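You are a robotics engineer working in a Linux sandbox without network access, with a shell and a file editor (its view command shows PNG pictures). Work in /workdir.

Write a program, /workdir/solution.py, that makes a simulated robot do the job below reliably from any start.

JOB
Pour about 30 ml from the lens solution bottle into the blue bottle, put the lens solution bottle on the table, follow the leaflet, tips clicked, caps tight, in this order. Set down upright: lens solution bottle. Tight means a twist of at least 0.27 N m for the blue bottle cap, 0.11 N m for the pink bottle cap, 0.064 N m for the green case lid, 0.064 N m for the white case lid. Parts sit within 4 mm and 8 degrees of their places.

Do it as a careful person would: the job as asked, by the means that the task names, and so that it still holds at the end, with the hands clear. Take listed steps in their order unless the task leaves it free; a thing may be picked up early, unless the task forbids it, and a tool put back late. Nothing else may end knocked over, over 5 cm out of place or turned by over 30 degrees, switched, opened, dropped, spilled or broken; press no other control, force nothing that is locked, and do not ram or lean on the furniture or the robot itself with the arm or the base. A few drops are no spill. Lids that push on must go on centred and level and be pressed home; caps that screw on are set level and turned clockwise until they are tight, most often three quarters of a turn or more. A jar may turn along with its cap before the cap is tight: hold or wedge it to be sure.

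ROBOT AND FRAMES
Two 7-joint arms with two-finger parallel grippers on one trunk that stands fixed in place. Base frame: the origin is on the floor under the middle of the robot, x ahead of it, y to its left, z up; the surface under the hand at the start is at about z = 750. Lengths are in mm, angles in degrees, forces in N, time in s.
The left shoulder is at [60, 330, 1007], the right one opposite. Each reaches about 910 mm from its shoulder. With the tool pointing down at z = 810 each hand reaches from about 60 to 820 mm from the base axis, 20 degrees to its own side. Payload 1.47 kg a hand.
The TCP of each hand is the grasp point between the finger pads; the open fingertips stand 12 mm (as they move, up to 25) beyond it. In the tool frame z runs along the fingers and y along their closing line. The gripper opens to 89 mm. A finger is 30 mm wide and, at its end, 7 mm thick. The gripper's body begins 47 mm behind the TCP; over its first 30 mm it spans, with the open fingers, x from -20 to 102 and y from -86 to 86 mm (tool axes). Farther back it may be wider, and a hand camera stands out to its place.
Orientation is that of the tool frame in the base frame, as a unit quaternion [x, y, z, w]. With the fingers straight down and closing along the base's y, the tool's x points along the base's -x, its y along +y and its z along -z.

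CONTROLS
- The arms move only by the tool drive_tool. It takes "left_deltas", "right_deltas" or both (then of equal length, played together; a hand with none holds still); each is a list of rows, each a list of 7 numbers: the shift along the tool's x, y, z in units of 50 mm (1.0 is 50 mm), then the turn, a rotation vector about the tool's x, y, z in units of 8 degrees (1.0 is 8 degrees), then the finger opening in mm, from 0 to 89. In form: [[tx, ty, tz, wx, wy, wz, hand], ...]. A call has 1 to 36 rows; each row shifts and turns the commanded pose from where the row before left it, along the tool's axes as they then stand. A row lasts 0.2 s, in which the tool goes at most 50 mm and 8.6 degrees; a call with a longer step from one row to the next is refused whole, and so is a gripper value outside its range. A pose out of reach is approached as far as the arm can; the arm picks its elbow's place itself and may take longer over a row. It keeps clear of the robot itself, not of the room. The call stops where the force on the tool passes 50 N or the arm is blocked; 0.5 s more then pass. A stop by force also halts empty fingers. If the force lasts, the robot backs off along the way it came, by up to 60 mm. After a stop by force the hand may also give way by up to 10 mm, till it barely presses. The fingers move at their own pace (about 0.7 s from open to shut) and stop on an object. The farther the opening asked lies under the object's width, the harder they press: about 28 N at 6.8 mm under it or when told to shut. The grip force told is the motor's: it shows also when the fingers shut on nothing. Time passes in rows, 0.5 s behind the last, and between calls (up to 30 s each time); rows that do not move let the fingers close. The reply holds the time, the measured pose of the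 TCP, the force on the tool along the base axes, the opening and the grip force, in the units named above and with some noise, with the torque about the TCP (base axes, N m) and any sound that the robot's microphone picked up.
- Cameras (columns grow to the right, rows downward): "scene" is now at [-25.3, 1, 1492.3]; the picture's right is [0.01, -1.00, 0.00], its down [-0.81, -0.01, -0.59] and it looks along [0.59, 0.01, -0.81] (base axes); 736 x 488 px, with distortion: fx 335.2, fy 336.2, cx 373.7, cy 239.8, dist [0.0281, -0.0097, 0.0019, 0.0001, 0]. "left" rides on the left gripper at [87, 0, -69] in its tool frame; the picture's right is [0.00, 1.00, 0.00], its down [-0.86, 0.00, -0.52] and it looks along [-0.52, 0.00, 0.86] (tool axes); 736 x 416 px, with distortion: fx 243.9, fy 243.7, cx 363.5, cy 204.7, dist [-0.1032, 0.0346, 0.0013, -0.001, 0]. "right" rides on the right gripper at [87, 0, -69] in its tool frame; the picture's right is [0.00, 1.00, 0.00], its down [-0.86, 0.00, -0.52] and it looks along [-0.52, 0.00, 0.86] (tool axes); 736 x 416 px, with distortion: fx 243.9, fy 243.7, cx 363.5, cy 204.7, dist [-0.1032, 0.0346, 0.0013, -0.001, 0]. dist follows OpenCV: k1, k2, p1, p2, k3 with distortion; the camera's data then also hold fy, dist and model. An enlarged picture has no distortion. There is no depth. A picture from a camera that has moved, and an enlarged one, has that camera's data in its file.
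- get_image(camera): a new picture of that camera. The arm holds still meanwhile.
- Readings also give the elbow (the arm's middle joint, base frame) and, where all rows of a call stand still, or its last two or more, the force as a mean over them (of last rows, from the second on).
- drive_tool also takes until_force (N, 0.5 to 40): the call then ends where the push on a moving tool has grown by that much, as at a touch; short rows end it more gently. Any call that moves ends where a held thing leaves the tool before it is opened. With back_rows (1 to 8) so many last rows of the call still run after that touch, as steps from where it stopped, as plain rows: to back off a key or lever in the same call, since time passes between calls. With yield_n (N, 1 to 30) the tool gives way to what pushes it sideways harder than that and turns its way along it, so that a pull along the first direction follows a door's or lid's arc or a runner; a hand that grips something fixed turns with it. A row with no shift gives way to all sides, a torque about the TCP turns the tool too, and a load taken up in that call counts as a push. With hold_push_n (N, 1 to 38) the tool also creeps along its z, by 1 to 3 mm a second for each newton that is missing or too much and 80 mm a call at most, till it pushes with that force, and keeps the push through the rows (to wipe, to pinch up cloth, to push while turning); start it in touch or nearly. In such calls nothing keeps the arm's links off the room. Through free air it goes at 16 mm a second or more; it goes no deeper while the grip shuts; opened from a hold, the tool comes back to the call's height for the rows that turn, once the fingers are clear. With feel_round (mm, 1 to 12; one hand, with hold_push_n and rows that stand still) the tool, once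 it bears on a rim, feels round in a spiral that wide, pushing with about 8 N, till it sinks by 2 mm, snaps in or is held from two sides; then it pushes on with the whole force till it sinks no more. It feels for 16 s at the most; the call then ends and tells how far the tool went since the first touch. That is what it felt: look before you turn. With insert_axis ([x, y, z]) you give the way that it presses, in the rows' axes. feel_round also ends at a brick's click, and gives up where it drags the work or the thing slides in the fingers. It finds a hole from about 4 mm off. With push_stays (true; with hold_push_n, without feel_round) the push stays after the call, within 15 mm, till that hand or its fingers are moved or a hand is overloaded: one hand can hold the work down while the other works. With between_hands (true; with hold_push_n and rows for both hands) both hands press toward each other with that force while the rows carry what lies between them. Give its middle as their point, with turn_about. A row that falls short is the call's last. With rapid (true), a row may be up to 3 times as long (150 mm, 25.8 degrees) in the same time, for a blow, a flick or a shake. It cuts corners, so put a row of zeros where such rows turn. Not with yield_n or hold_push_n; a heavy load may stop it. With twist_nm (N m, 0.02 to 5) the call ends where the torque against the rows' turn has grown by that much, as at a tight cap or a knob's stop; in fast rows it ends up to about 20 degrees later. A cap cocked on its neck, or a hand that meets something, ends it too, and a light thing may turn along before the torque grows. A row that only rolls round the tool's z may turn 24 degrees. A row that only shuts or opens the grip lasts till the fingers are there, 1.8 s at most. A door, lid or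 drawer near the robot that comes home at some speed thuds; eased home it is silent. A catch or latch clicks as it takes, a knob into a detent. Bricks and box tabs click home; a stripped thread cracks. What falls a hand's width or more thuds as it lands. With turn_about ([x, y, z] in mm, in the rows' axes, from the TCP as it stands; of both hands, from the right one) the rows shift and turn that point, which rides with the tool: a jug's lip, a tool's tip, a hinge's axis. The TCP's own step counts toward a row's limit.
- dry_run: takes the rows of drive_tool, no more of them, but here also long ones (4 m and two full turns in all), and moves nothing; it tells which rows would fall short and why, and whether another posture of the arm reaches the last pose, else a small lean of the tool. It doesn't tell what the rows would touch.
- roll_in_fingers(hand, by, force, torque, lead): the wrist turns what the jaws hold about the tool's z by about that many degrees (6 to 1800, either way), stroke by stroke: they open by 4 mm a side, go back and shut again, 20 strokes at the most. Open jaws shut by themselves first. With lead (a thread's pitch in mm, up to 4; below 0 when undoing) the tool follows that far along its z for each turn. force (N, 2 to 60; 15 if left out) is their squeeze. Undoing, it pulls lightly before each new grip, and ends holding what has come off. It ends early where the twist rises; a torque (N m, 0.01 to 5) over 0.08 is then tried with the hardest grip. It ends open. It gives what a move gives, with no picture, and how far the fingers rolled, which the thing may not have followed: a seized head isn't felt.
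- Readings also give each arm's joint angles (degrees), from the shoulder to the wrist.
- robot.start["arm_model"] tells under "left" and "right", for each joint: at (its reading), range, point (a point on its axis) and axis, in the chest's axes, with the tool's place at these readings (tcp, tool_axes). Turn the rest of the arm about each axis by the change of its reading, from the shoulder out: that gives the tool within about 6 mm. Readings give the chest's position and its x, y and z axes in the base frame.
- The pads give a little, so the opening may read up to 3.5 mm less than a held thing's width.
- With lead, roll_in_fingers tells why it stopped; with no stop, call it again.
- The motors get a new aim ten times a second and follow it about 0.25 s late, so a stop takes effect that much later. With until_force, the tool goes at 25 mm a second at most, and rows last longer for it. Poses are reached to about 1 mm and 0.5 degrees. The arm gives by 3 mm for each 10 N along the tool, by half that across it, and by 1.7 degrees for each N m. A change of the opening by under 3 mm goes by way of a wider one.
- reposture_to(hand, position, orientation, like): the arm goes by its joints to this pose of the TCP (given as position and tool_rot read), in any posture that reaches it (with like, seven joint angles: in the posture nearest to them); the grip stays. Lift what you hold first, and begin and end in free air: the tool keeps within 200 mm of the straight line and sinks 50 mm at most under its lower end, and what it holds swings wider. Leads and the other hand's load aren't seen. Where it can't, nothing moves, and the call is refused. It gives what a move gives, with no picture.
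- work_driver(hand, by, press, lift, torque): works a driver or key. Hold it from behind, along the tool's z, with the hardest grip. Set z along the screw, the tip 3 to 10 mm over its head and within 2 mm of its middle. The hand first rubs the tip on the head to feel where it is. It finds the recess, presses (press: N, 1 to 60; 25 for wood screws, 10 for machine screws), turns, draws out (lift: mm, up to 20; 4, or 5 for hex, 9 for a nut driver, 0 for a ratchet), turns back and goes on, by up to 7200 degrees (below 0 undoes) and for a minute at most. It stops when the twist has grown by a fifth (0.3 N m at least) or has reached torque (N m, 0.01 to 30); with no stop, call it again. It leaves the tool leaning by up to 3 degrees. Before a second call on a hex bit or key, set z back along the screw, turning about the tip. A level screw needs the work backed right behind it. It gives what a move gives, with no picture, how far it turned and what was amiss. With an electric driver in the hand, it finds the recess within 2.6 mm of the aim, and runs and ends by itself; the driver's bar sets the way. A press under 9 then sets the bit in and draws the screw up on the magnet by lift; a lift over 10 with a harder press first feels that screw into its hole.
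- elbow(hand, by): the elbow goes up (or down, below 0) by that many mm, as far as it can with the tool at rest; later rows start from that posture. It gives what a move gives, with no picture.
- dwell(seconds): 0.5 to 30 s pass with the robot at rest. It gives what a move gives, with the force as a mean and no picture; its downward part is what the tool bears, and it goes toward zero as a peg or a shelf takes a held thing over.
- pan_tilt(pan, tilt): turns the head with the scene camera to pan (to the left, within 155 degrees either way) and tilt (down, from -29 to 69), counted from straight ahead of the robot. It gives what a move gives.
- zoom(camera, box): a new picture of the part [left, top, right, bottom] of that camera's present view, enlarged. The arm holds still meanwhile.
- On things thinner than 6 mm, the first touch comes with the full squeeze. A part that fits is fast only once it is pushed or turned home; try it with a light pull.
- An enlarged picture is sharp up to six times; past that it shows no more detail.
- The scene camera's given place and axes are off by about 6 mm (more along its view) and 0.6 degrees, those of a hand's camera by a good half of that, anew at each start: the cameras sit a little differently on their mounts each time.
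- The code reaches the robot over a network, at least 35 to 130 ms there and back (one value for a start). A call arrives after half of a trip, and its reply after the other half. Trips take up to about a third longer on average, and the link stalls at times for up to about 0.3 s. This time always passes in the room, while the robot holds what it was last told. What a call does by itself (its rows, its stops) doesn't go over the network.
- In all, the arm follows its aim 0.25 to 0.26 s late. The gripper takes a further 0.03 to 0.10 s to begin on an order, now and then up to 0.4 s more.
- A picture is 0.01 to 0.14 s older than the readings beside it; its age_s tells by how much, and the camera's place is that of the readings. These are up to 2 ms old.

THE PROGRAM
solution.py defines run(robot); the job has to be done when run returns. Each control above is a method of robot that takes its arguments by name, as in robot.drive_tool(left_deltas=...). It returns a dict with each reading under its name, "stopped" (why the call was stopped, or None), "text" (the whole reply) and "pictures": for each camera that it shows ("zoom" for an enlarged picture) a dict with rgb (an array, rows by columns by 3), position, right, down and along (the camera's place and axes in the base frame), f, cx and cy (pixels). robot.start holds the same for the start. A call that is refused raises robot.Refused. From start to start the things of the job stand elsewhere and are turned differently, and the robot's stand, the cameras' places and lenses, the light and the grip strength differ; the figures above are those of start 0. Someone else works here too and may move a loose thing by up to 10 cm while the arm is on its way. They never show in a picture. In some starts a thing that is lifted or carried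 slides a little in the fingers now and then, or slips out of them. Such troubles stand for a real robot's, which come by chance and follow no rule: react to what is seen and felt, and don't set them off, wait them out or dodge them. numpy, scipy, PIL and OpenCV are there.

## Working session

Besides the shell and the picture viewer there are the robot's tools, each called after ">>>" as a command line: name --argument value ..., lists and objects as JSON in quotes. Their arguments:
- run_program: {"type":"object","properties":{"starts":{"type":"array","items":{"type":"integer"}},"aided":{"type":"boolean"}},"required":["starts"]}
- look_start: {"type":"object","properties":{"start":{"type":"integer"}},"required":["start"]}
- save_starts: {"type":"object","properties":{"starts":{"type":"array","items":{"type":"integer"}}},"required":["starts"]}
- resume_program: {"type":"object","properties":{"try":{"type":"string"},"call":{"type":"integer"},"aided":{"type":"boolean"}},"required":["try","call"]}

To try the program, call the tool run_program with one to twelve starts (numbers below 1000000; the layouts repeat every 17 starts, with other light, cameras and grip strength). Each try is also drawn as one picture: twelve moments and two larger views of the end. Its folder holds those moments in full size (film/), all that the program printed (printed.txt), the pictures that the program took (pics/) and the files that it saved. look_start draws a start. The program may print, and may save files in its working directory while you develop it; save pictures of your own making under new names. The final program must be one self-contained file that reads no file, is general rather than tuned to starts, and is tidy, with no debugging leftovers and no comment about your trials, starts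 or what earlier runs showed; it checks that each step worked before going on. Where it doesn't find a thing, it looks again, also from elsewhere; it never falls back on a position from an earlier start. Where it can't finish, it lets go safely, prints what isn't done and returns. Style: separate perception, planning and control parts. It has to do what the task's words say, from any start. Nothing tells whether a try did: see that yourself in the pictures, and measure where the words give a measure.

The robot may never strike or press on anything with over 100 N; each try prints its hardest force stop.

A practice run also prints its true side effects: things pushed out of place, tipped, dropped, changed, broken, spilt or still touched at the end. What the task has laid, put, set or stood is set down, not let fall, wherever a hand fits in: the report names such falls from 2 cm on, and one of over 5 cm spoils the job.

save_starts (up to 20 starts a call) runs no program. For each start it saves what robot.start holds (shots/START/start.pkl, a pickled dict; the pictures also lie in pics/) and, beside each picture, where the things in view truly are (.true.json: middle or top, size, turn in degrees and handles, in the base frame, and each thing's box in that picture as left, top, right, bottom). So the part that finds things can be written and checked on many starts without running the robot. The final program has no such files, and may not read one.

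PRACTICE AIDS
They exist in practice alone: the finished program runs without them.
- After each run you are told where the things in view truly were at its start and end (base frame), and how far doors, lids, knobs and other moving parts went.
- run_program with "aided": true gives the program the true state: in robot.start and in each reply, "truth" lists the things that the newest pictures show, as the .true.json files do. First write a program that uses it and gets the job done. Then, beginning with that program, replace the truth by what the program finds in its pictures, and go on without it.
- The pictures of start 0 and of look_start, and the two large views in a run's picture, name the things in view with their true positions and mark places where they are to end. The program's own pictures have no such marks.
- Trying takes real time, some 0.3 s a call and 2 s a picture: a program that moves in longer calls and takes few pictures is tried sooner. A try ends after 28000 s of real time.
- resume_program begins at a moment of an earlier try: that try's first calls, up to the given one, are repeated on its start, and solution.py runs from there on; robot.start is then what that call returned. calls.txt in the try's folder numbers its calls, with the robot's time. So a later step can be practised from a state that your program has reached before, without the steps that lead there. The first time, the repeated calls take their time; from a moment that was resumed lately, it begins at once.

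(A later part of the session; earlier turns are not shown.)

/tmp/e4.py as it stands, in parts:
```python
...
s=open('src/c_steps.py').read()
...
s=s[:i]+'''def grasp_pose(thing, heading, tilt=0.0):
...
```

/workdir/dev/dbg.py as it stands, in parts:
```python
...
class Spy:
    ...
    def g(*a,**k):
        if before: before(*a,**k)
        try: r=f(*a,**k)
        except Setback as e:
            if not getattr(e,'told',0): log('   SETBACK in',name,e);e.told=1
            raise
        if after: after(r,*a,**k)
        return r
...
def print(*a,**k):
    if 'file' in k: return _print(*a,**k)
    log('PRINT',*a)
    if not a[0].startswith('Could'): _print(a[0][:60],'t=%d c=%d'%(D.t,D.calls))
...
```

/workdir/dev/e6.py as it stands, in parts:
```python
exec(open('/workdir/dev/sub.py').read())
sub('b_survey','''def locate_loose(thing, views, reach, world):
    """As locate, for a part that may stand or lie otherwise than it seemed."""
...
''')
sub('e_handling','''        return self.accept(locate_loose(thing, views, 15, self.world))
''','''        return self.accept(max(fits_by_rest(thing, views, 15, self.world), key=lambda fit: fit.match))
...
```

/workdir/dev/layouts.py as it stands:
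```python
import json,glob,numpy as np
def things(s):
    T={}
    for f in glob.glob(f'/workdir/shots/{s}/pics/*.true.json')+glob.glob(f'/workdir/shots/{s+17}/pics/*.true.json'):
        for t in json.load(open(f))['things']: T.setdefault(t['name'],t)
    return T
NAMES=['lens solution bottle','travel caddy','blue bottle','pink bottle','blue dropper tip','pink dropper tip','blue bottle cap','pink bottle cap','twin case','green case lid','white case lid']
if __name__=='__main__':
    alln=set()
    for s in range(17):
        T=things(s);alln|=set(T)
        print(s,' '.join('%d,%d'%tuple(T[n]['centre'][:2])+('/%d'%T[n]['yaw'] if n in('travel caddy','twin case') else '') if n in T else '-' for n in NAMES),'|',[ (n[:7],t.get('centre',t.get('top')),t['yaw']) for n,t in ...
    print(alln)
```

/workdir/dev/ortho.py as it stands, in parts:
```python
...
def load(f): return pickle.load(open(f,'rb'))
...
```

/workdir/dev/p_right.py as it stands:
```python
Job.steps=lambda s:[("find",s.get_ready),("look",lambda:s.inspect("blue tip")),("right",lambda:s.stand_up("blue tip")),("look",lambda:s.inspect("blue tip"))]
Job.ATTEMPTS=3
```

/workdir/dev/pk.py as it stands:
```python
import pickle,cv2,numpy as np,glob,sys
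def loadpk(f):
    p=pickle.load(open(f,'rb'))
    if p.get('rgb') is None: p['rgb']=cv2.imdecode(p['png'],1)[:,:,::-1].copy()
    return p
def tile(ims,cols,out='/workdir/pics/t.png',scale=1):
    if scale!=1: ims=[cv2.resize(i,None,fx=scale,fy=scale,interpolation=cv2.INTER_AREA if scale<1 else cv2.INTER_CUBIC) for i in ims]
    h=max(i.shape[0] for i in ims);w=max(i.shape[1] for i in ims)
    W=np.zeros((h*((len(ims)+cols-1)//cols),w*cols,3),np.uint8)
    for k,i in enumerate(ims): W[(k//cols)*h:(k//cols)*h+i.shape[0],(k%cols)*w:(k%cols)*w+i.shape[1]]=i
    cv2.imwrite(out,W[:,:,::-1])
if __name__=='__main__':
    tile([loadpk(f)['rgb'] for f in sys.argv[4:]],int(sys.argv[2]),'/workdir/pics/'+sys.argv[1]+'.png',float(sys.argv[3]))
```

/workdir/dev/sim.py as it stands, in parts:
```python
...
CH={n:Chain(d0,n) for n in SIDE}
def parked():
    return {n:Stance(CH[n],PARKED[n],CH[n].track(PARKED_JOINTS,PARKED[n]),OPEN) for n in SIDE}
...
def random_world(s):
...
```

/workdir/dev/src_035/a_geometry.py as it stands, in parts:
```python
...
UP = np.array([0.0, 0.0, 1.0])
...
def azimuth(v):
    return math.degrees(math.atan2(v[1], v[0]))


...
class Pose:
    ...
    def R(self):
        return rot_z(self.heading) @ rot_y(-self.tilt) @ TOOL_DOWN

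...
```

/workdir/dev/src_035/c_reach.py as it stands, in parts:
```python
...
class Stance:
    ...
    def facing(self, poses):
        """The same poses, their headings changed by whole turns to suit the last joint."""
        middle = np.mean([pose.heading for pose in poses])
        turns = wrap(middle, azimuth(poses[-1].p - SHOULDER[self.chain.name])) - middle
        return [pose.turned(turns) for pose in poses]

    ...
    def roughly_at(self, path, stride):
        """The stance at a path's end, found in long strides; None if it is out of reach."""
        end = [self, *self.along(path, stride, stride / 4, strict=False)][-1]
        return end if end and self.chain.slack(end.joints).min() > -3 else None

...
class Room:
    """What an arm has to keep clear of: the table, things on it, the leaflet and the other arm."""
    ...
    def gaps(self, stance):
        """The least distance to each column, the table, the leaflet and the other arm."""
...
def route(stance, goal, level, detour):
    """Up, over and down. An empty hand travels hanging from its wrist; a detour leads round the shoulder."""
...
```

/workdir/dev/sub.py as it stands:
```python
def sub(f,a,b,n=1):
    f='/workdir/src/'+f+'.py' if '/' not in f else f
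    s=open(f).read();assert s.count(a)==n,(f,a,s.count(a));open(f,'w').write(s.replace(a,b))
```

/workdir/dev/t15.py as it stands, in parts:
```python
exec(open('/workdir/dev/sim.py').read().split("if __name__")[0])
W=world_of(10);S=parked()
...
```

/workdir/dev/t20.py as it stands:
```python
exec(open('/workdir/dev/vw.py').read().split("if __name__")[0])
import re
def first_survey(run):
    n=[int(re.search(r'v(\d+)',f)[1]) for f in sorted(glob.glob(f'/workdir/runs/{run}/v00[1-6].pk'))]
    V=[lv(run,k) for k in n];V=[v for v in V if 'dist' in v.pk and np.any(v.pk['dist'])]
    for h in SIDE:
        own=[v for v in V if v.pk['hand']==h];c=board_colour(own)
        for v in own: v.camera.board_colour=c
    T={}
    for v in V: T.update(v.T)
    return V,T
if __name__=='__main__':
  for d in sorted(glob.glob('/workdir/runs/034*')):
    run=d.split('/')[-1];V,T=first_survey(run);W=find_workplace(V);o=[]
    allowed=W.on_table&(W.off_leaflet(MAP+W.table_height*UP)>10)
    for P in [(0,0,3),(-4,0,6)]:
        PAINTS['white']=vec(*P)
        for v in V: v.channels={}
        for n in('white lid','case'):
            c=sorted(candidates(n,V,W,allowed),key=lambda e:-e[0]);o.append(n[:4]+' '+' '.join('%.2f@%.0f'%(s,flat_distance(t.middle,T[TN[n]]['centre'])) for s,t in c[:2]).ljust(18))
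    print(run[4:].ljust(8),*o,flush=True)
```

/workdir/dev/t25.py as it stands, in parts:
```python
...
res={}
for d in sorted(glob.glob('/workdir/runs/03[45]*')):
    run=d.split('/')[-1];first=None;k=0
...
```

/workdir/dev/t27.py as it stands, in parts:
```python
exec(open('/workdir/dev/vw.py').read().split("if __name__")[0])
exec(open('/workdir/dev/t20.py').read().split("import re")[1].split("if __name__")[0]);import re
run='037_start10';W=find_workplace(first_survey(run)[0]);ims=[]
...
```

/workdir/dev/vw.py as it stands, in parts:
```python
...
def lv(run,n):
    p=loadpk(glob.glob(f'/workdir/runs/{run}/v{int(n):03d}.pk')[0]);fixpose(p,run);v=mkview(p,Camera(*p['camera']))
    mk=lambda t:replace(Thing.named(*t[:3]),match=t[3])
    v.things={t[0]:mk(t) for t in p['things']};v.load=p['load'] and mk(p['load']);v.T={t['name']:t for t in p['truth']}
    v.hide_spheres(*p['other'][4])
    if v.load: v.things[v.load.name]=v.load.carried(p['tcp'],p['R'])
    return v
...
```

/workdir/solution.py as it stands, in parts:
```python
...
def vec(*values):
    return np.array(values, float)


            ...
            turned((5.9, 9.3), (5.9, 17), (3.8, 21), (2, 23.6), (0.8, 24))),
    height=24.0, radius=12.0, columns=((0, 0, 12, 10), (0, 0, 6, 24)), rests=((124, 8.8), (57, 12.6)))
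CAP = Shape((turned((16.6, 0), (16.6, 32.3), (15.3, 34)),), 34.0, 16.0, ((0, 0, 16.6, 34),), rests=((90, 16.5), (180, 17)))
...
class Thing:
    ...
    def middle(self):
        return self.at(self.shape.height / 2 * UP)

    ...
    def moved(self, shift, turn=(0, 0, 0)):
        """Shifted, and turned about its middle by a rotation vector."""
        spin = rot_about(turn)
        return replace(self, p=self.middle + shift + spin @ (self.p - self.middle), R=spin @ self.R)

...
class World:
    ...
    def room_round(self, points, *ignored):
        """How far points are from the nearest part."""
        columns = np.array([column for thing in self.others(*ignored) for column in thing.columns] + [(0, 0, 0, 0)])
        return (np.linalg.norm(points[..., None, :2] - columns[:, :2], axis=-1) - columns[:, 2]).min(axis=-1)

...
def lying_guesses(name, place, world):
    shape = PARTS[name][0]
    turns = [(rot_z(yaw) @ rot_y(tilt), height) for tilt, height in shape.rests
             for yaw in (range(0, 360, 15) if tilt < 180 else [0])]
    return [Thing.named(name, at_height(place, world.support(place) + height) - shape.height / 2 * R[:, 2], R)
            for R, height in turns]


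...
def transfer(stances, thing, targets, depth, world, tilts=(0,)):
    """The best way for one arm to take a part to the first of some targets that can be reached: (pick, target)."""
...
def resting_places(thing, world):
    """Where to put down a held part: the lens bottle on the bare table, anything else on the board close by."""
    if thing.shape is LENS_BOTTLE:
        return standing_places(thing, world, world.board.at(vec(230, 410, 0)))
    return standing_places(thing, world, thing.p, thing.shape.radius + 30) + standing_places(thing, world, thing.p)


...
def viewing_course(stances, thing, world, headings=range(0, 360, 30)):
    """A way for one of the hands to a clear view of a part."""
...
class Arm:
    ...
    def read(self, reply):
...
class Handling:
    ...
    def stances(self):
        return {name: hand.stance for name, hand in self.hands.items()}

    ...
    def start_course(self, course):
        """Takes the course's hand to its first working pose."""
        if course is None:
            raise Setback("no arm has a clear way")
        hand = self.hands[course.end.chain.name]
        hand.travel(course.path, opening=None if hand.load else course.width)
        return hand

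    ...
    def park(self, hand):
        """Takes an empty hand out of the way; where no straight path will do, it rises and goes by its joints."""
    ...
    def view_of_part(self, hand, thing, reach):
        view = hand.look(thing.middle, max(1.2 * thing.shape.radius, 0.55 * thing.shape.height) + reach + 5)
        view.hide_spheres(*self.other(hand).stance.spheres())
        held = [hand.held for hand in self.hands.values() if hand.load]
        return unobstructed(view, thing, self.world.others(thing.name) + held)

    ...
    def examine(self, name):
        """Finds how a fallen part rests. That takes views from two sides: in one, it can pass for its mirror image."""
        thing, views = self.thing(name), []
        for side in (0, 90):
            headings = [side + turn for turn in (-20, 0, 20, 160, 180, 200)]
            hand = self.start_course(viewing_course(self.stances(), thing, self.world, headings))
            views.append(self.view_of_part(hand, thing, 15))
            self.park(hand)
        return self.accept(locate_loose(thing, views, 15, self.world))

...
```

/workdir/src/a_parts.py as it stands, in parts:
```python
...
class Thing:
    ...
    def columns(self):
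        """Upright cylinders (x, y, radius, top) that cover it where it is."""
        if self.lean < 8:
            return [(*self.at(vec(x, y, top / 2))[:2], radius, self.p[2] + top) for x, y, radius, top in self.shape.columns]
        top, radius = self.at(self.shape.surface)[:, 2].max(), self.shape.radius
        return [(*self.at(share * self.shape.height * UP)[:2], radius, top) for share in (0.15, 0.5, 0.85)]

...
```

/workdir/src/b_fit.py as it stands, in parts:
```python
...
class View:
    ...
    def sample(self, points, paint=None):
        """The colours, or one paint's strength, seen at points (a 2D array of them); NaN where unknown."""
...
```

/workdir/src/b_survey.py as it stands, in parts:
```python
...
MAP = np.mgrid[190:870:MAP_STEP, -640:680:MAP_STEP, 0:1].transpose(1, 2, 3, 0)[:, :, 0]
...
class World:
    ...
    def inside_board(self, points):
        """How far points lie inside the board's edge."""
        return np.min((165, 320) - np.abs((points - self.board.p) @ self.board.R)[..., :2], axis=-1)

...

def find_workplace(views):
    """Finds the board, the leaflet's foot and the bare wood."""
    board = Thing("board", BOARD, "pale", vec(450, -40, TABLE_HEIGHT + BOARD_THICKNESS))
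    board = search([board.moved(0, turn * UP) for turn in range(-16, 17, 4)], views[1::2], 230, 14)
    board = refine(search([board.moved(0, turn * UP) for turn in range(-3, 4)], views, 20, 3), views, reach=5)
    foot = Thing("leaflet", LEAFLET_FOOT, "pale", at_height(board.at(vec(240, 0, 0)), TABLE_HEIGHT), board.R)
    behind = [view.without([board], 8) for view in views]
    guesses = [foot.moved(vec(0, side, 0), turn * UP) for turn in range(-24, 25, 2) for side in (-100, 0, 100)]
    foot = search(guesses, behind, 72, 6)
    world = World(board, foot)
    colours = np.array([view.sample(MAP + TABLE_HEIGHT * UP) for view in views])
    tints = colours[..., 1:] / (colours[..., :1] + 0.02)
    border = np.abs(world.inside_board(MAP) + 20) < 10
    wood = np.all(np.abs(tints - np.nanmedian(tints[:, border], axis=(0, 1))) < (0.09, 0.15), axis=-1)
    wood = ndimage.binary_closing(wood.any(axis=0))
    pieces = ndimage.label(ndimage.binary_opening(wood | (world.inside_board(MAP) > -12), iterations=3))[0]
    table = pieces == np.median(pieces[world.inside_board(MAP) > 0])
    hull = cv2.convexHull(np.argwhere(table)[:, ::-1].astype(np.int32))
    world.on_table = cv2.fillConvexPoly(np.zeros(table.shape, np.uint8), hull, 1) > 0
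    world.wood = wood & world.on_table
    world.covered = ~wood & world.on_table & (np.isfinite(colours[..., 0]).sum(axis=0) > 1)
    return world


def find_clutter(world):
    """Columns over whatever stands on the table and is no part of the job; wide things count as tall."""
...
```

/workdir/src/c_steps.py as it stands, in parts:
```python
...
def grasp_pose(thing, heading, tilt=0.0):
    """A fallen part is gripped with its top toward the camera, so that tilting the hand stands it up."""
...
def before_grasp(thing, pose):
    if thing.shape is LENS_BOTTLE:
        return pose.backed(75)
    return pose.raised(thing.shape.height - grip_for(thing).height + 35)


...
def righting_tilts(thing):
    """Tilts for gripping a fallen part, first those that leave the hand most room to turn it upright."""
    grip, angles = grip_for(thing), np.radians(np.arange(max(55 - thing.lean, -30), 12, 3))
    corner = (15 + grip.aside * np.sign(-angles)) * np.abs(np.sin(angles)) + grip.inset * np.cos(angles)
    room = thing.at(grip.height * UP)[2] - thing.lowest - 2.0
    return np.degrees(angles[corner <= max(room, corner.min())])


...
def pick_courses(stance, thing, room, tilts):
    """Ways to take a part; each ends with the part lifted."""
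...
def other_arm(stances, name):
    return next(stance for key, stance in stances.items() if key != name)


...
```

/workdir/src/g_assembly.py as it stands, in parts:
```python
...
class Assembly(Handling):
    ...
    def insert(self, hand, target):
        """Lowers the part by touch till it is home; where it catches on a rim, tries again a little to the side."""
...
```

View /workdir/pics/t.png

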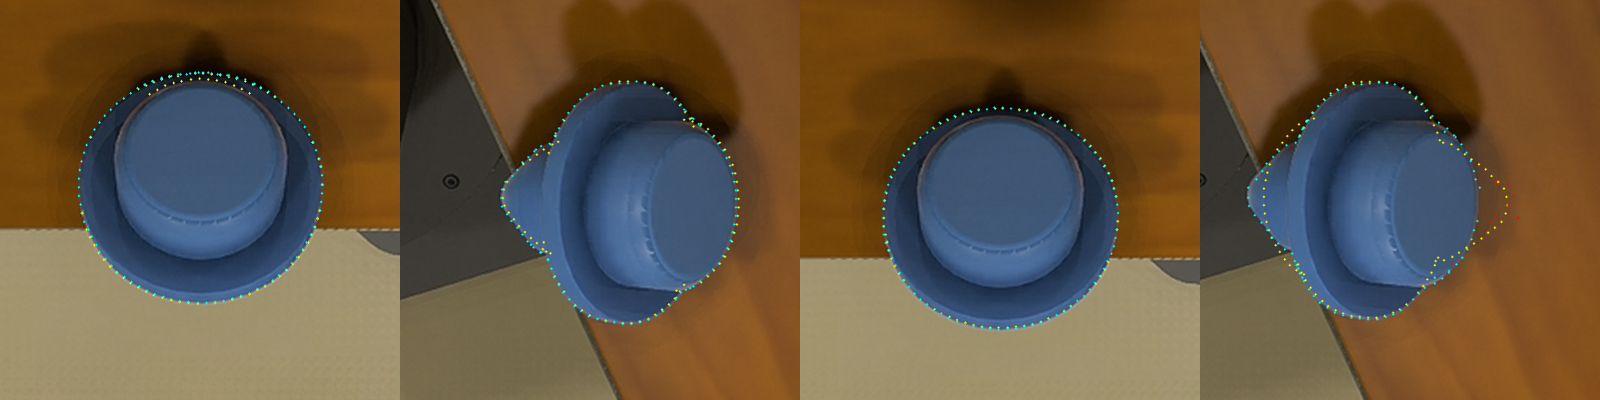

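```bash
cd /workdir; cat > dev/e7.py <<'EOF'
exec(open('/workdir/dev/sub.py').read())
sub('a_parts','(124, 8.8)','(124, 8.3)')
sub('e_handling','''        """Finds how a fallen part rests. That takes views from two sides: in one, it can pass for its mirror image."""
        thing, views = self.thing(name), []
        for side in (0, 90):
            headings = [side + turn for turn in (-20, 0, 20, 160, 180, 200)]
            hand = self.start_course(viewing_course(self.stances(), thing, self.world, headings))
            views.append(self.view_of_part(hand, thing, 15))
            self.park(hand)
''','''        """Finds how a fallen part rests. That takes several views: in one, it can pass for its mirror image."""
        thing, views = self.thing(name), []
        for side in (0, 110, 250):
            hand = self.start_course(viewing_course(self.stances(), thing, self.world, range(side - 30, side + 31, 15)))
            views.append(self.view_of_part(hand, thing, 15))
            self.park(hand)
''')
EOF
python3 dev/e7.py; cat src/*.py dev/dbg.py dev/p_right.py > solution.py; cat dev/sim.py | head -70
```

```text
exec(open('/workdir/dev/env.py').read())
import layouts
d0=pickle.load(open('/workdir/shots/0/start.pkl','rb'))
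CH={n:Chain(d0,n) for n in SIDE}
def parked():
    return {n:Stance(CH[n],PARKED[n],CH[n].track(PARKED_JOINTS,PARKED[n]),OPEN) for n in SIDE}
def world_of(s,rng=None):
    T=layouts.things(s);tc=T['table']['top']
    b=T.get('cream work board');bp=vec(*b['centre'][:2],758) if b else vec(tc[0]-250,{3:-75,11:55,12:-90}[s],758)
    R=rot_z(b['yaw']+90 if b else 0)
    W=World(Thing('board',BOARD,'pale',bp,R),Thing('leaflet',LEAFLET_FOOT,'pale',vec(bp[0]+215,bp[1],750),np.eye(3)))
    W.on_table=W.wood=(MAP[...,0]>bp[0]-200)&(MAP[...,1]<bp[1]+600)&(W.off_leaflet(MAP+750*UP)>0)
    for n in PARTS: W.things[n]=true_thing(n,T)
    L=W.things['lens bottle'].p;W.clutter=[(L[0]+165,L[1]+20,25,795)]
    return W
def job(W,say):
    S=parked();ok=True;say('C%d,%d/%d'%(*W.things['caddy'].p[:2],W.things['caddy'].yaw))
    for n in S:
        st=S[n];k=0
        for opts in calibration_options(n,W.things['caddy']):
            c=best_course(st,opts,Room(W,other_arm(S,n)))
            if c: st=c.end;k+=1
        if k<5: say('cal',n[0],k)
    L=W.things['lens bottle'];t0=time.time()
    pick,tg=transfer(S,L,standing_places(L,W,W.board.at(vec(230,410,0))),0,W,SIDE_GRIP)
    if not pick: say('NO LENS PICK');return False
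    pour,watch=pouring_courses(pick.end,S['right'],W.things['blue bottle'],W)
    say('lens h%d'%pick.poses[0].heading,'->%d,%d'%tuple(tg.p[:2]-W.board.p[:2]),*(['pour h%d %.1f w%d %.1f'%(pour.end.pose.heading,pour.cost,wrap(watch.end.pose.heading-pour.end.pose.heading),watch.cost)] if pour else ['NO POUR']),'%.0fs|'%(time.time()-t0))
    W.things['lens bottle']=tg
    for n in ('blue bottle','pink bottle','blue tip','pink tip','blue cap','pink cap','case','green lid','white lid'):
        t0=time.time();t=W.things[n]
        while t.fallen:
            pick,tg=transfer(S,t,resting_places(t,W),0,W)
            if not pick: say('NO RIGHT',n,'%.0f'%t.lean);t=W.things[n]=replace(t,R=np.eye(3),p=at_height(t.middle,758));break
            put=put_course(pick.end,tg,0,Room(W,other_arm(S,pick.end.chain.name),[n]));res=upright_tilt(pick.end.load)-put.end.pose.tilt
            say('%s %.0f:%.0f>%.0f'%(n[-3:],t.lean,pick.end.pose.tilt,put.end.pose.tilt))
            g=[x for x in lying_guesses(n,tg.p,W) if abs(x.lean-res)<(35 if res>20 else 0) and x.lean<t.lean-5]
            if res>20 and not g: say('STUCK');t=W.things[n]=tg;break
            t=W.things[n]=min(g,key=lambda x:abs(wrap(azimuth(x.R[:,2])-put.end.pose.heading))) if g else tg
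        pick,tg=transfer(S,t,[W.in_its_seat(n)],SEATS[n].depth,W);o=''
        if not pick:
            pick,tg=transfer(S,t,standing_places(t,W,vec(400,0,0)),0,W,ANY_GRIP);o='relay'
            if pick: W.things[n]=t=tg;pick,tg=transfer(S,t,[W.in_its_seat(n)],SEATS[n].depth,W)
        if not pick: say('NO',n,o);ok=False
        W.note_seated(n)
        o=(pick.end.chain.name[0].upper() if pick else '')+o
        for n in ('blue cap','pink cap') if n=='pink cap' else [n] if 'lid' in n else ():
          if 'cap' in n:
            h,c=capping_courses(S,W.things[n],W.things[n[:4]+' bottle'],W)
            o+=' %s%d/%d %.1f %d %.1f'%(h.end.chain.name[0],h.end.pose.heading,h.end.pose.tilt,h.cost,c.poses[0].heading-c.end.pose.heading,c.cost) if h else ' NO HOLD'
            if not h: ok=False
            W.things[n]=W.things[n].moved(-4*UP)
          if 'lid' in n:
            c=lid_course(S,W.things[n],W);o+=' %s%d'%(c.end.chain.name[0],c.poses[0].heading-c.end.pose.heading) if c else ' NO TURN'
            if not c: ok=False
        say(o+(' %.0fs'%(time.time()-t0) if time.time()-t0>5 else '')+',')
    return ok
def random_world(s):
    rng=np.random.default_rng(s);W=world_of(s%17);L=W.things['lens bottle'];W.things={'lens bottle':L}
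    for n in PARTS:
        if n=='lens bottle': continue
        while 1:
            r=PARTS[n][0].radius;u=rng.uniform(-1,1,2)*((135,170) if n=='caddy' else (150,290))
            t=Thing.named(n,W.board.at(vec(*u,0)),rot_z(rng.uniform(-180,180)))
            if n=='caddy' and not(-200<t.p[1]<70): continue
            if min(W.room_round(vec(*c[:3]))-c[2] for c in t.columns)>22: break
        if s>=1000 and t.shape.rests and n!='blue bottle' and rng.random()<.5: g=lying_guesses(n,t.p,W);t=g[rng.integers(len(g))]
        W.things[n]=t
    return W
if __name__=='__main__':
```

>>> run_program --starts '[10]' --aided true

```text
start 10: the program ran to its end; ended at 451 s after 266 calls; force stops 0; side effects: none; picture: runs/038_start10/film.png
truly, at the start (base frame, mm): lens solution bottle middle [498.0, 467.0, 828.0], turned 84.0 degrees; blue bottle middle [330.0, -29.0, 796.0], turned 151.0 degrees; table top [715.0, 130.0, 750.0], turned -90.0 degrees; travel caddy middle [419.0, -11.0, 772.0], turned -90.0 degrees; pink bottle middle [318.0, 73.0, 796.0], turned -7.0 degrees; twin case middle [538.0, 181.0, 767.0], turned -45.0 degrees; blue dropper tip middle [274.0, 206.0, 758.0], turned 130.0 degrees; blue bottle cap middle [530.0, 75.0, 775.0], turned 47.0 degrees; pink dropper tip middle [345.0, -280.0, 770.0], turned 144.0 degrees; pink bottle cap middle [622.0, 42.0, 775.0], turned 137.0 degrees; green case lid middle [577.0, -117.0, 764.0], turned 176.0 degrees; white case lid middle [480.0, -249.0, 764.0], turned 74.0 degrees; cream work board middle [474.0, -11.0, 754.0], turned -90.0 degrees
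truly, at the end (base frame, mm): lens solution bottle middle [498.0, 467.0, 828.0], turned 84.0 degrees; blue bottle middle [330.0, -29.0, 796.0], turned 151.0 degrees; table top [715.0, 130.0, 750.0], turned -90.0 degrees; travel caddy middle [419.0, -11.0, 772.0], turned -90.0 degrees; pink bottle middle [318.0, 73.0, 796.0], turned -7.0 degrees; twin case middle [538.0, 181.0, 767.0], turned -45.0 degrees; blue dropper tip middle [274.0, 206.0, 758.0], turned 130.0 degrees; blue bottle cap middle [530.0, 75.0, 775.0], turned 47.0 degrees; pink dropper tip middle [345.0, -280.0, 770.0], turned 144.0 degrees; pink bottle cap middle [622.0, 42.0, 775.0], turned 137.0 degrees; green case lid middle [577.0, -117.0, 764.0], turned 176.0 degrees; white case lid middle [480.0, -249.0, 764.0], turned 74.0 degrees
truly, parts that move: kitchen scale tare button slides from 0 (shut) to 2 (open) mm: -0 at the start, -0 to -0 on the way, -0 at the end
Not done: right; look t=451 c=266
```

```bash
cd /workdir; grep -v veto runs/038_start10/log.txt | cut -c1-150 | tail -n +5
```

```text
 149 c94 STEP look
 158 c100  v17 see blue tip m0.57 at [275.51 206.08 762.  ] err [1.51 0.08 4.  ] lean 0/124 moved 1.3
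 158 c100   refit m1.00 at [279.95 206.13 762.6 ] err [5.95 0.13 4.6 ] lean 57/124
 168 c104 STEP right
 218 c133  v20 examined blue tip m0.96 at [273.72 206.02 758.3 ] err [-0.28  0.02  0.3 ] lean 124/124
 218 c133 take blue tip None
 218 c133    SETBACK in start_course no arm has a clear way
 218 c133 PRINT Could not right at attempt 1: no arm has a clear way
 277 c170 survey caddy 1/0.77 white lid 1/0.90 blue tip 0/0.96 blue cap 1/0.58 pink tip 1/0.78 green lid 1/0.64 lens bottle 1/0.57 pink cap 2/0.60 cas
 334 c199  v29 examined blue tip m0.96 at [273.9  205.88 758.3 ] err [-0.1  -0.12  0.3 ] lean 124/124
 334 c199 take blue tip None
 334 c199    SETBACK in start_course no arm has a clear way
 334 c199 PRINT Could not right at attempt 2: no arm has a clear way
 393 c236 survey caddy 1/0.75 white lid 0/0.72 blue tip 0/0.96 blue cap 1/0.55 pink tip 1/0.67 green lid 1/0.56 lens bottle 1/0.57 pink cap 1/0.53 cas
 451 c266  v38 examined blue tip m0.96 at [273.79 205.84 758.3 ] err [-0.21 -0.16  0.3 ] lean 124/124
 451 c266 take blue tip None
 451 c266    SETBACK in start_course no arm has a clear way
 451 c266 PRINT Could not right at attempt 3: no arm has a clear way
 451 c266 STEP clear the hands
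 451 c266 PRINT Not done: right; look
```

```bash
cd /workdir; cat > dev/t28.py <<'EOF'
exec(open('/workdir/dev/vw.py').read().split("if __name__")[0])
exec(open('/workdir/dev/t20.py').read().split("import re")[1].split("if __name__")[0]);import re
exec(open('/workdir/dev/sim.py').read().split("\n",1)[1].split("if __name__")[0])
run='038_start10';W=find_workplace(first_survey(run)[0]);v=lv(run,21);W.things=v.things;W.clutter=find_clutter(W)
t=W.things['blue tip'];print(t.middle,t.lean,t.lowest,righting_tilts(t),W.inside_board(t.middle));S=parked()
for n,st in S.items():
    room=Room(W,other_arm(S,n),[t.name])
    for tilt in righting_tilts(t):
        pose=grasp_pose(t,azimuth(t.R[:,2]),tilt);st2=replace(st,width=38,pose=pose,joints=None);g=room.gaps(st2)
        poses=st.facing([before_grasp(t,pose),pose]);first=replace(st,width=38).roughly_at(route(st,poses[0],970,60)[2:],40)
        print(n,round(tilt),poses[0].heading,'gaps',g[:-3].min().round(1),g[-3:].round(1),first and first.joints,first and room.gaps(first)[-3:],first and room.gaps(first)[:2])
    print(len(list(pick_courses(st,t,room,(0,)))))
print(CH['left'].low,CH['left'].high)
EOF
python3 dev/t28.py; tail -8 dev/sim.py
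```

```text
[273.72 206.02 758.3 ] 124.0 749.8613699687104 [-9. -6. -3.  0.  3.  6.  9.] -35.01566932240027
left -9 -179.42108124087613 gaps -0.4 [  3.3 397.7 391.7] None None None
left -6 -179.42108124087613 gaps -0.6 [  4.5 397.6 396.1] None None None
left -3 -179.42108124087613 gaps -0.6 [  5.6 397.6 400.8] [  20.73  -38.55   15.32  174.34   11.9    41.28 -155.21] [ 56.16 418.98 358.89] [ 37.  446.8]
left 0 -179.42108124087613 gaps -0.5 [  6.7 397.6 405.8] [  19.84  -35.53   13.93  171.94   11.76   43.38 -156.76] [ 57.27 418.94 360.05] [ 37.   448.21]
left 3 -179.42108124087613 gaps -0.2 [  6.6 397.  411.1] [  18.97  -32.53   12.79  169.52   11.74   45.57 -158.22] [ 57.21 418.35 362.07] [ 37.   449.64]
left 6 -179.42108124087613 gaps 0.0 [  6.5 390.8 416.7] [  18.11  -29.54   11.88  167.07   11.8    47.84 -159.58] [ 57.14 412.2  364.93] [ 37.   451.11]
left 9 -179.42108124087613 gaps 0.3 [  6.5 384.6 422.4] [  17.22  -26.57   11.18  164.61   11.91   50.18 -160.85] [ 57.08 406.03 368.58] [ 37.  452.6]
0
right -9 180.57891875912387 gaps -0.4 [  3.3 397.7  38.2] None None None
right -6 180.57891875912387 gaps -0.6 [  4.5 397.6  49.4] [ 21.85  46.84  61.86 100.63 -53.21  63.47 -77.61] [ 55.05 419.01  58.8 ] [82.61 37.  ]
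right -3 180.57891875912387 gaps -0.6 [  5.6 397.6  60.9] [ 22.8   45.29  59.    99.87 -47.42  61.63 -81.72] [ 56.16 418.98  59.75] [86.25 37.  ]
right 0 180.57891875912387 gaps -0.5 [  6.7 397.6  72.6] [ 22.76  45.33  58.04  98.82 -43.46  61.34 -84.97] [ 57.27 418.94  60.18] [90.4 37. ]
right 3 180.57891875912387 gaps -0.2 [  6.6 397.   84.5] [ 22.24  46.15  58.    97.56 -40.47  61.81 -87.69] [ 57.21 418.35  61.21] [95. 37.]
right 6 180.57891875912387 gaps 0.0 [  6.5 390.8  88.7] [ 21.68  47.22  58.15  96.16 -37.79  62.6  -90.19] [ 57.14 412.2   62.82] [99.98 37.  ]
right 9 180.57891875912387 gaps 0.3 [  6.5 384.6  89.6] [ 21.14  48.47  58.39  94.64 -35.34  63.64 -92.52] [ 57.08 406.03  65.  ] [105.26  37.  ]
0
[-167. -108. -167.   36. -167.  -87. -167.] [167. 110. 167. 173. 167. 170. 167.]
            if n=='caddy' and not(-200<t.p[1]<70): continue
            if min(W.room_round(vec(*c[:3]))-c[2] for c in t.columns)>22: break
        if s>=1000 and t.shape.rests and n!='blue bottle' and rng.random()<.5: g=lying_guesses(n,t.p,W);t=g[rng.integers(len(g))]
        W.things[n]=t
    return W
if __name__=='__main__':
    for s in map(int,sys.argv[1:]):
        out=[];t0=time.time();job(world_of(s) if s<17 else random_world(s),lambda *a:out.extend(map(str,a)));print(s,*out,'%.0fs'%(time.time()-t0),flush=True)
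```

```bash
cd /workdir; cat >> dev/t28.py <<'EOF'
k=g[:-3].argmin();print(room.columns[k],k,len(room.columns)-len(W.clutter),[np.round(c) for c in W.clutter if c[0]<420])
im=np.dstack([W.on_table*80+W.wood*100,W.covered*200,(W.inside_board(MAP)>0)*120]).astype(np.uint8)
for c in W.clutter: im[int((c[0]-190)/4),int((c[1]+640)/4)]=255
V=first_survey(run)[0];C=np.array([v.sample(MAP+750*UP) for v in V]);o=(np.nan_to_num(np.nanmedian(C,0)).clip(0,1.3)*190).astype(np.uint8)
tile([cv2.resize(x[::-1,::-1],None,fx=3,fy=3,interpolation=cv2.INTER_NEAREST) for x in(im,o)],2)
EOF
python3 dev/t28.py 2>&1| tail -3 | cut -c1-600
```

```text
0
[-167. -108. -167.   36. -167.  -87. -167.] [167. 110. 167. 173. 167. 170. 167.]
[270. 260.  17. 795.] 31 31 [array([270., 260.,  17., 795.]), array([270., 280.,  17., 795.]), array([270., 300.,  17., 795.]), array([290., 260.,  17., 795.]), array([290., 280.,  17., 795.]), array([290., 300.,  17., 795.]), array([290., 320.,  17., 795.])]
```

View /workdir/pics/t.png

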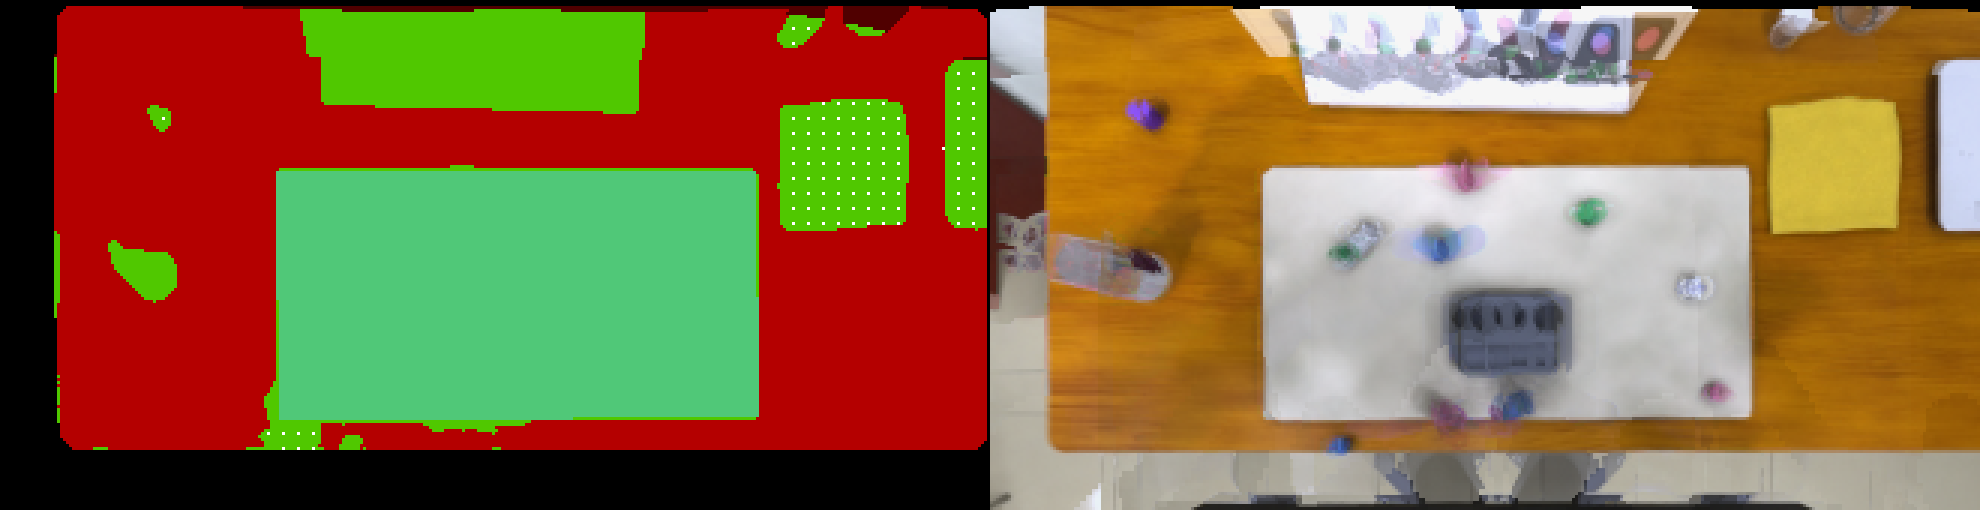

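```bash
cd /workdir; cat > dev/e8.py <<'EOF'
exec(open('/workdir/dev/sub.py').read())
sub('b_survey','''    tints = colours[..., 1:] / (colours[..., :1] + 0.02)
    border = np.abs(world.inside_board(MAP) + 20) < 10
    wood = np.all(np.abs(tints - np.nanmedian(tints[:, border], axis=(0, 1))) < (0.09, 0.15), axis=-1)
    wood = ndimage.binary_closing(wood.any(axis=0))
''','''    wood = ndimage.binary_closing(looks_like(colours, np.abs(world.inside_board(MAP) + 20) < 10).any(axis=0))
''')
sub('b_survey','''def find_workplace(views):''','''def looks_like(colours, sample):
    """Where maps of colours have the tint that is usual in a sample region, be it under some white sheen."""
    tints = colours[..., 1:] / (colours[..., :1] + 0.02)
    usual = np.nanmedian(tints[:, sample], axis=(0, 1))
    return np.any([np.all(np.abs(tints - usual - sheen * (1 - usual)) < (0.09, 0.15), axis=-1)
                   for sheen in (0.0, 0.1, 0.2)], axis=0)


def find_workplace(views):''')
EOF
cat > dev/t29.py <<'EOF'
exec(open('/workdir/dev/vw.py').read().split("if __name__")[0])
exec(open('/workdir/dev/t20.py').read().split("import re")[1].split("if __name__")[0]);import re
ims=[]
for d in sorted(glob.glob('/workdir/runs/03[45]*'))[int(sys.argv[1])::2]+['/workdir/runs/038_start10']*int(sys.argv[1]):
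    run=d.split('/')[-1];V=first_survey(run)[0];W=find_workplace(V);W.things=lv(run,7).things;cl=find_clutter(W)
    C=np.array([v.sample(MAP+750*UP) for v in V]);o=(np.nan_to_num(np.nanmedian(C,0)).clip(0,1.3)*190).astype(np.uint8)
    o[~W.on_table]//=3
    for c in cl: o[int((c[0]-190)/4),int((c[1]+640)/4):][:2]=(0,255,255) if c[3]<800 else (255,0,0)
    o=np.ascontiguousarray(o[::-1,::-1]);cv2.putText(o,run[2:],(2,165),0,.4,(255,255,255));ims.append(o)
pickle.dump(ims,open('/tmp/cl%s.pk'%sys.argv[1],'wb'))
EOF
python3 dev/e8.py; export OMP_NUM_THREADS=1; python3 -W ignore dev/t29.py 0 & python3 -W ignore dev/t29.py 1; wait; python3 - <<'EOF'
import sys,pickle,cv2;sys.path.insert(0,'/workdir/dev')
from pk import tile
tile([cv2.resize(i,None,fx=1.2,fy=1.2) for k in '01' for i in pickle.load(open('/tmp/cl%s.pk'%k,'rb'))],5)
EOF
```

```text
(no output)
```

View /workdir/pics/t.png

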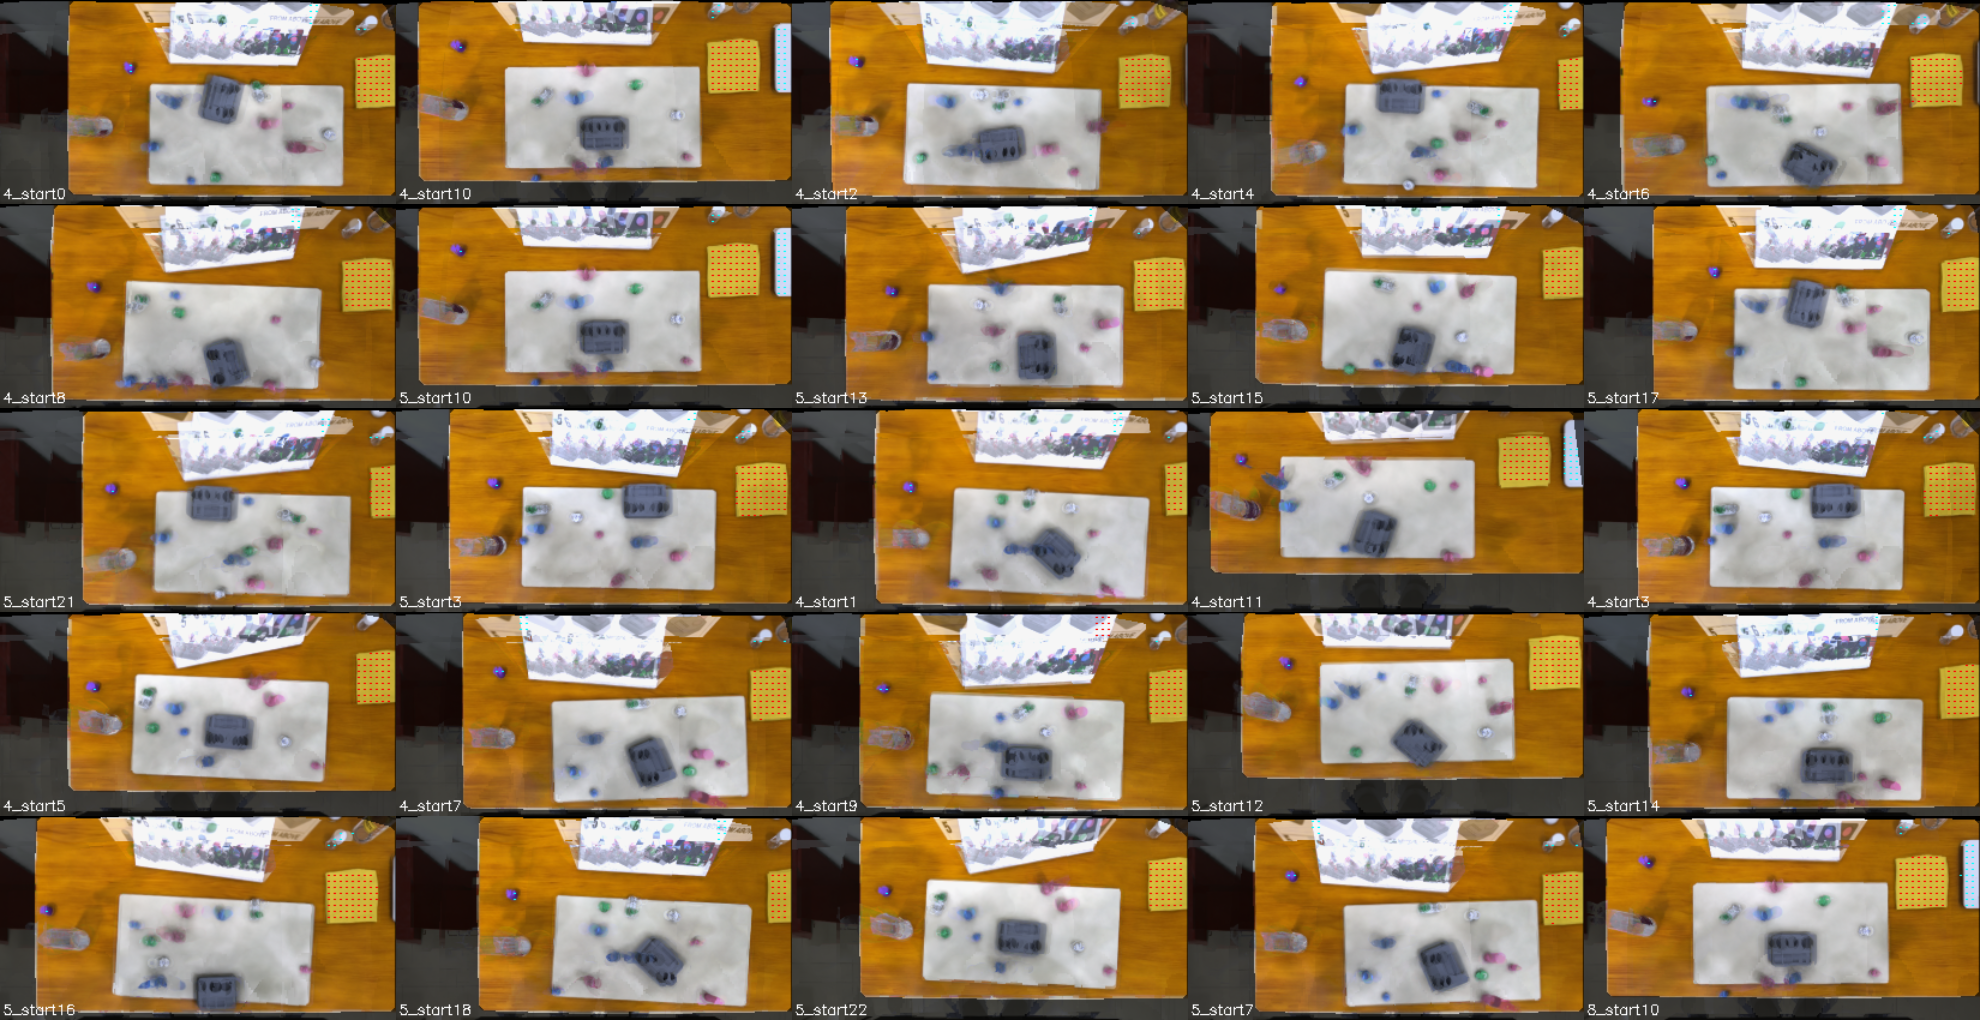

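```bash
cd /workdir; cat src/*.py dev/dbg.py dev/p_right.py > solution.py; cat > dev/t30.py <<'EOF'
exec(open('/workdir/dev/sim.py').read().split("if __name__")[0])
for s in range(int(sys.argv[1]),int(sys.argv[2])):
    W=random_world(s);S=parked();rng=np.random.default_rng(s);o=[]
    for n in ('pink bottle','pink tip','pink cap','green lid'):
        keep=W.things[n];g=lying_guesses(n,keep.p,W);t=W.things[n]=g[rng.integers(len(g))]
        pick,tg=transfer(S,t,resting_places(t,W),0,W)
        if pick: o.append('ok')
        else:
            picks=[next(pick_courses(S[k],t,Room(W,other_arm(S,k),[n]),(0,)),None) for k in S]
            W2=replace(W,things={'caddy':W.things['caddy'].moved(vec(2000,0,0)),n:t})
            alone=[next(pick_courses(S[k],t,Room(W2,other_arm(S,k),[n]),(0,)),None) for k in S]
            o.append('%s:%s(%d,%d lean%d az%d room%d)'%(n[-3:],'PUT' if any(picks) else 'CROWD' if any(alone) else 'REACH',*t.middle[:2],t.lean,azimuth(t.R[:,2]),W.room_round(t.middle,n)))
        W.things[n]=keep
    print(s,*o,flush=True)
EOF
(OMP_NUM_THREADS=1 timeout 2400 python3 dev/t30.py 100 140 > /tmp/t30.txt 2>&1 &)
```

```text
(no output)
```

>>> run_program --starts '[10]' --aided true

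```text
start 10: the program ran to its end; ended at 365 s after 223 calls; force stops 0; side effects: none; picture: runs/039_start10/film.png
truly, at the start (base frame, mm): lens solution bottle middle [498.0, 467.0, 828.0], turned 84.0 degrees; blue bottle middle [330.0, -29.0, 796.0], turned 151.0 degrees; table top [715.0, 130.0, 750.0], turned -90.0 degrees; travel caddy middle [419.0, -11.0, 772.0], turned -90.0 degrees; pink bottle middle [318.0, 73.0, 796.0], turned -7.0 degrees; twin case middle [538.0, 181.0, 767.0], turned -45.0 degrees; blue dropper tip middle [274.0, 206.0, 758.0], turned 130.0 degrees; blue bottle cap middle [530.0, 75.0, 775.0], turned 47.0 degrees; pink dropper tip middle [345.0, -280.0, 770.0], turned 144.0 degrees; pink bottle cap middle [622.0, 42.0, 775.0], turned 137.0 degrees; green case lid middle [577.0, -117.0, 764.0], turned 176.0 degrees; white case lid middle [480.0, -249.0, 764.0], turned 74.0 degrees; cream work board middle [474.0, -11.0, 754.0], turned -90.0 degrees
truly, at the end (base frame, mm): lens solution bottle middle [498.0, 467.0, 828.0], turned 84.0 degrees; blue bottle middle [330.0, -29.0, 796.0], turned 151.0 degrees; table top [715.0, 130.0, 750.0], turned -90.0 degrees; travel caddy middle [419.0, -11.0, 772.0], turned -90.0 degrees; pink bottle middle [318.0, 73.0, 796.0], turned -7.0 degrees; twin case middle [538.0, 181.0, 767.0], turned -45.0 degrees; blue dropper tip middle [367.0, 207.0, 770.0], turned -26.0 degrees; blue bottle cap middle [530.0, 75.0, 775.0], turned 47.0 degrees; pink dropper tip middle [345.0, -280.0, 770.0], turned 144.0 degrees; pink bottle cap middle [622.0, 42.0, 775.0], turned 137.0 degrees; green case lid middle [577.0, -117.0, 764.0], turned 176.0 degrees; white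 case lid middle [480.0, -249.0, 764.0], turned 74.0 degrees
truly, parts that move: lens solution bottle flip lid turns from 0 (shut) to 150 (open) degrees: -0 at the start, -0 to -0 on the way, -0 at the end
The job is done. t=364 c=223
```

```bash
cd /workdir; grep -c veto runs/039_start10/log.txt; grep -v veto runs/039_start10/log.txt | cut -c1-150 | tail -n +9; cat /tmp/t30.txt
```

```text
1
 211 c133  v20 examined blue tip m0.93 at [273.88 206.01 758.3 ] err [-0.12  0.01  0.3 ] lean 124/124
 211 c136 take blue tip right h181 t-6 cost 2.5
 222 c140  v21 see blue tip m0.99 at [273.88 205.78 758.3 ] err [-0.12 -0.22  0.3 ] lean 124/124 moved 0.3
 226 c142   touch False short [ 0.23 -1.35 -0.6 ] F [0.6 1.  0.2]
 228 c144   grip 23.5 27.7 [-0.11  0.09 -0.22]
 231 c147 put_down blue tip
 232 c149  v23 load blue tip True m0.81/0.97 s0.0 true [ 0.8  -0.52 -0.89] lean 124/124 w 23.5
 243 c153   touch True short [ 0.07  0.34 24.16] F [0.7 0.5 1.1]
 248 c157  v24 see blue tip m0.47 at [361.61 215.79 770.  ] err [ 0.61 -1.21 -1.  ] lean 0/56 moved 0.6
 248 c157   refit m0.99 at [361.01 216.65 770.6 ] err [ 0.01 -0.35 -0.4 ] lean 57/56
 307 c189  v27 examined blue tip m0.96 at [361.05 216.86 770.6 ] err [ 0.05 -0.14 -0.4 ] lean 57/56
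 307 c191 take blue tip left h122 t-2 cost 0.7
 317 c195  v28 see blue tip m1.00 at [360.86 216.4  770.6 ] err [-0.14 -0.6  -0.4 ] lean 57/56 moved 0.5
 321 c197   touch False short [ 0.12 -0.52  0.18] F [-0.6  0.8  0.6]
 322 c198   grip 23.7 27.6 [-0.13 -0.08  0.01]
 325 c201 put_down blue tip
 326 c203  v30 load blue tip True m1.00/1.00 s-0.1 true [ 0.16  0.51 -0.51] lean 57/56 w 23.7
 335 c207   touch True short [ 0.59 -0.79 24.45] F [0.5 0.2 1. ]
 339 c211  v31 see blue tip m1.00 at [366.35 207.8  770.  ] err [-0.65  0.8   0.  ] lean 0/0 moved 0.7
 349 c214 STEP look
 357 c220  v32 see blue tip m0.89 at [366.78 207.94 770.  ] err [-0.22  0.94  0.  ] lean 0/0 moved 0.5
 365 c223 STEP clear the hands
 365 c223 PRINT The job is done.
100 ok ok ok ok
101 ok ok ok ok
102 ok ok ok ok
103 ok ok ok ok
104 ok ok ok ok
105 ok ok ok ok
106 ok ok ok ok
107 ok ok ok ok
108 ok ok ok ok
109 ok ok ok ok
110 ok ok ok ok
111 ok ok ok ok
112 ok ok ok ok
113 ok ok ok ok
114 ok ok ok ok
115 ok ok ok ok
116 ok ok ok ok
117 ok ok ok ok
118 ok ok ok ok
119 ok ok ok ok
120 ok ok ok ok
121 ok ok ok ok
122 ok ok ok ok
123 ok ok ok ok
124 ok ok ok ok
125 ok ok ok ok
126 ok ok ok ok
127 ok ok ok ok
128 ok ok ok ok
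129 ok ok ok ok
130 ok ok ok ok
131 ok ok ok ok
132 ok ok ok ok
133 ok ok ok ok
134 ok ok ok lid:REACH(565,-315 lean90 az180 room94)
135 ok ok ok ok
136 ok ok ok ok
137 ok ok ok ok
138 ok ok ok ok
139 ok ok ok ok
```

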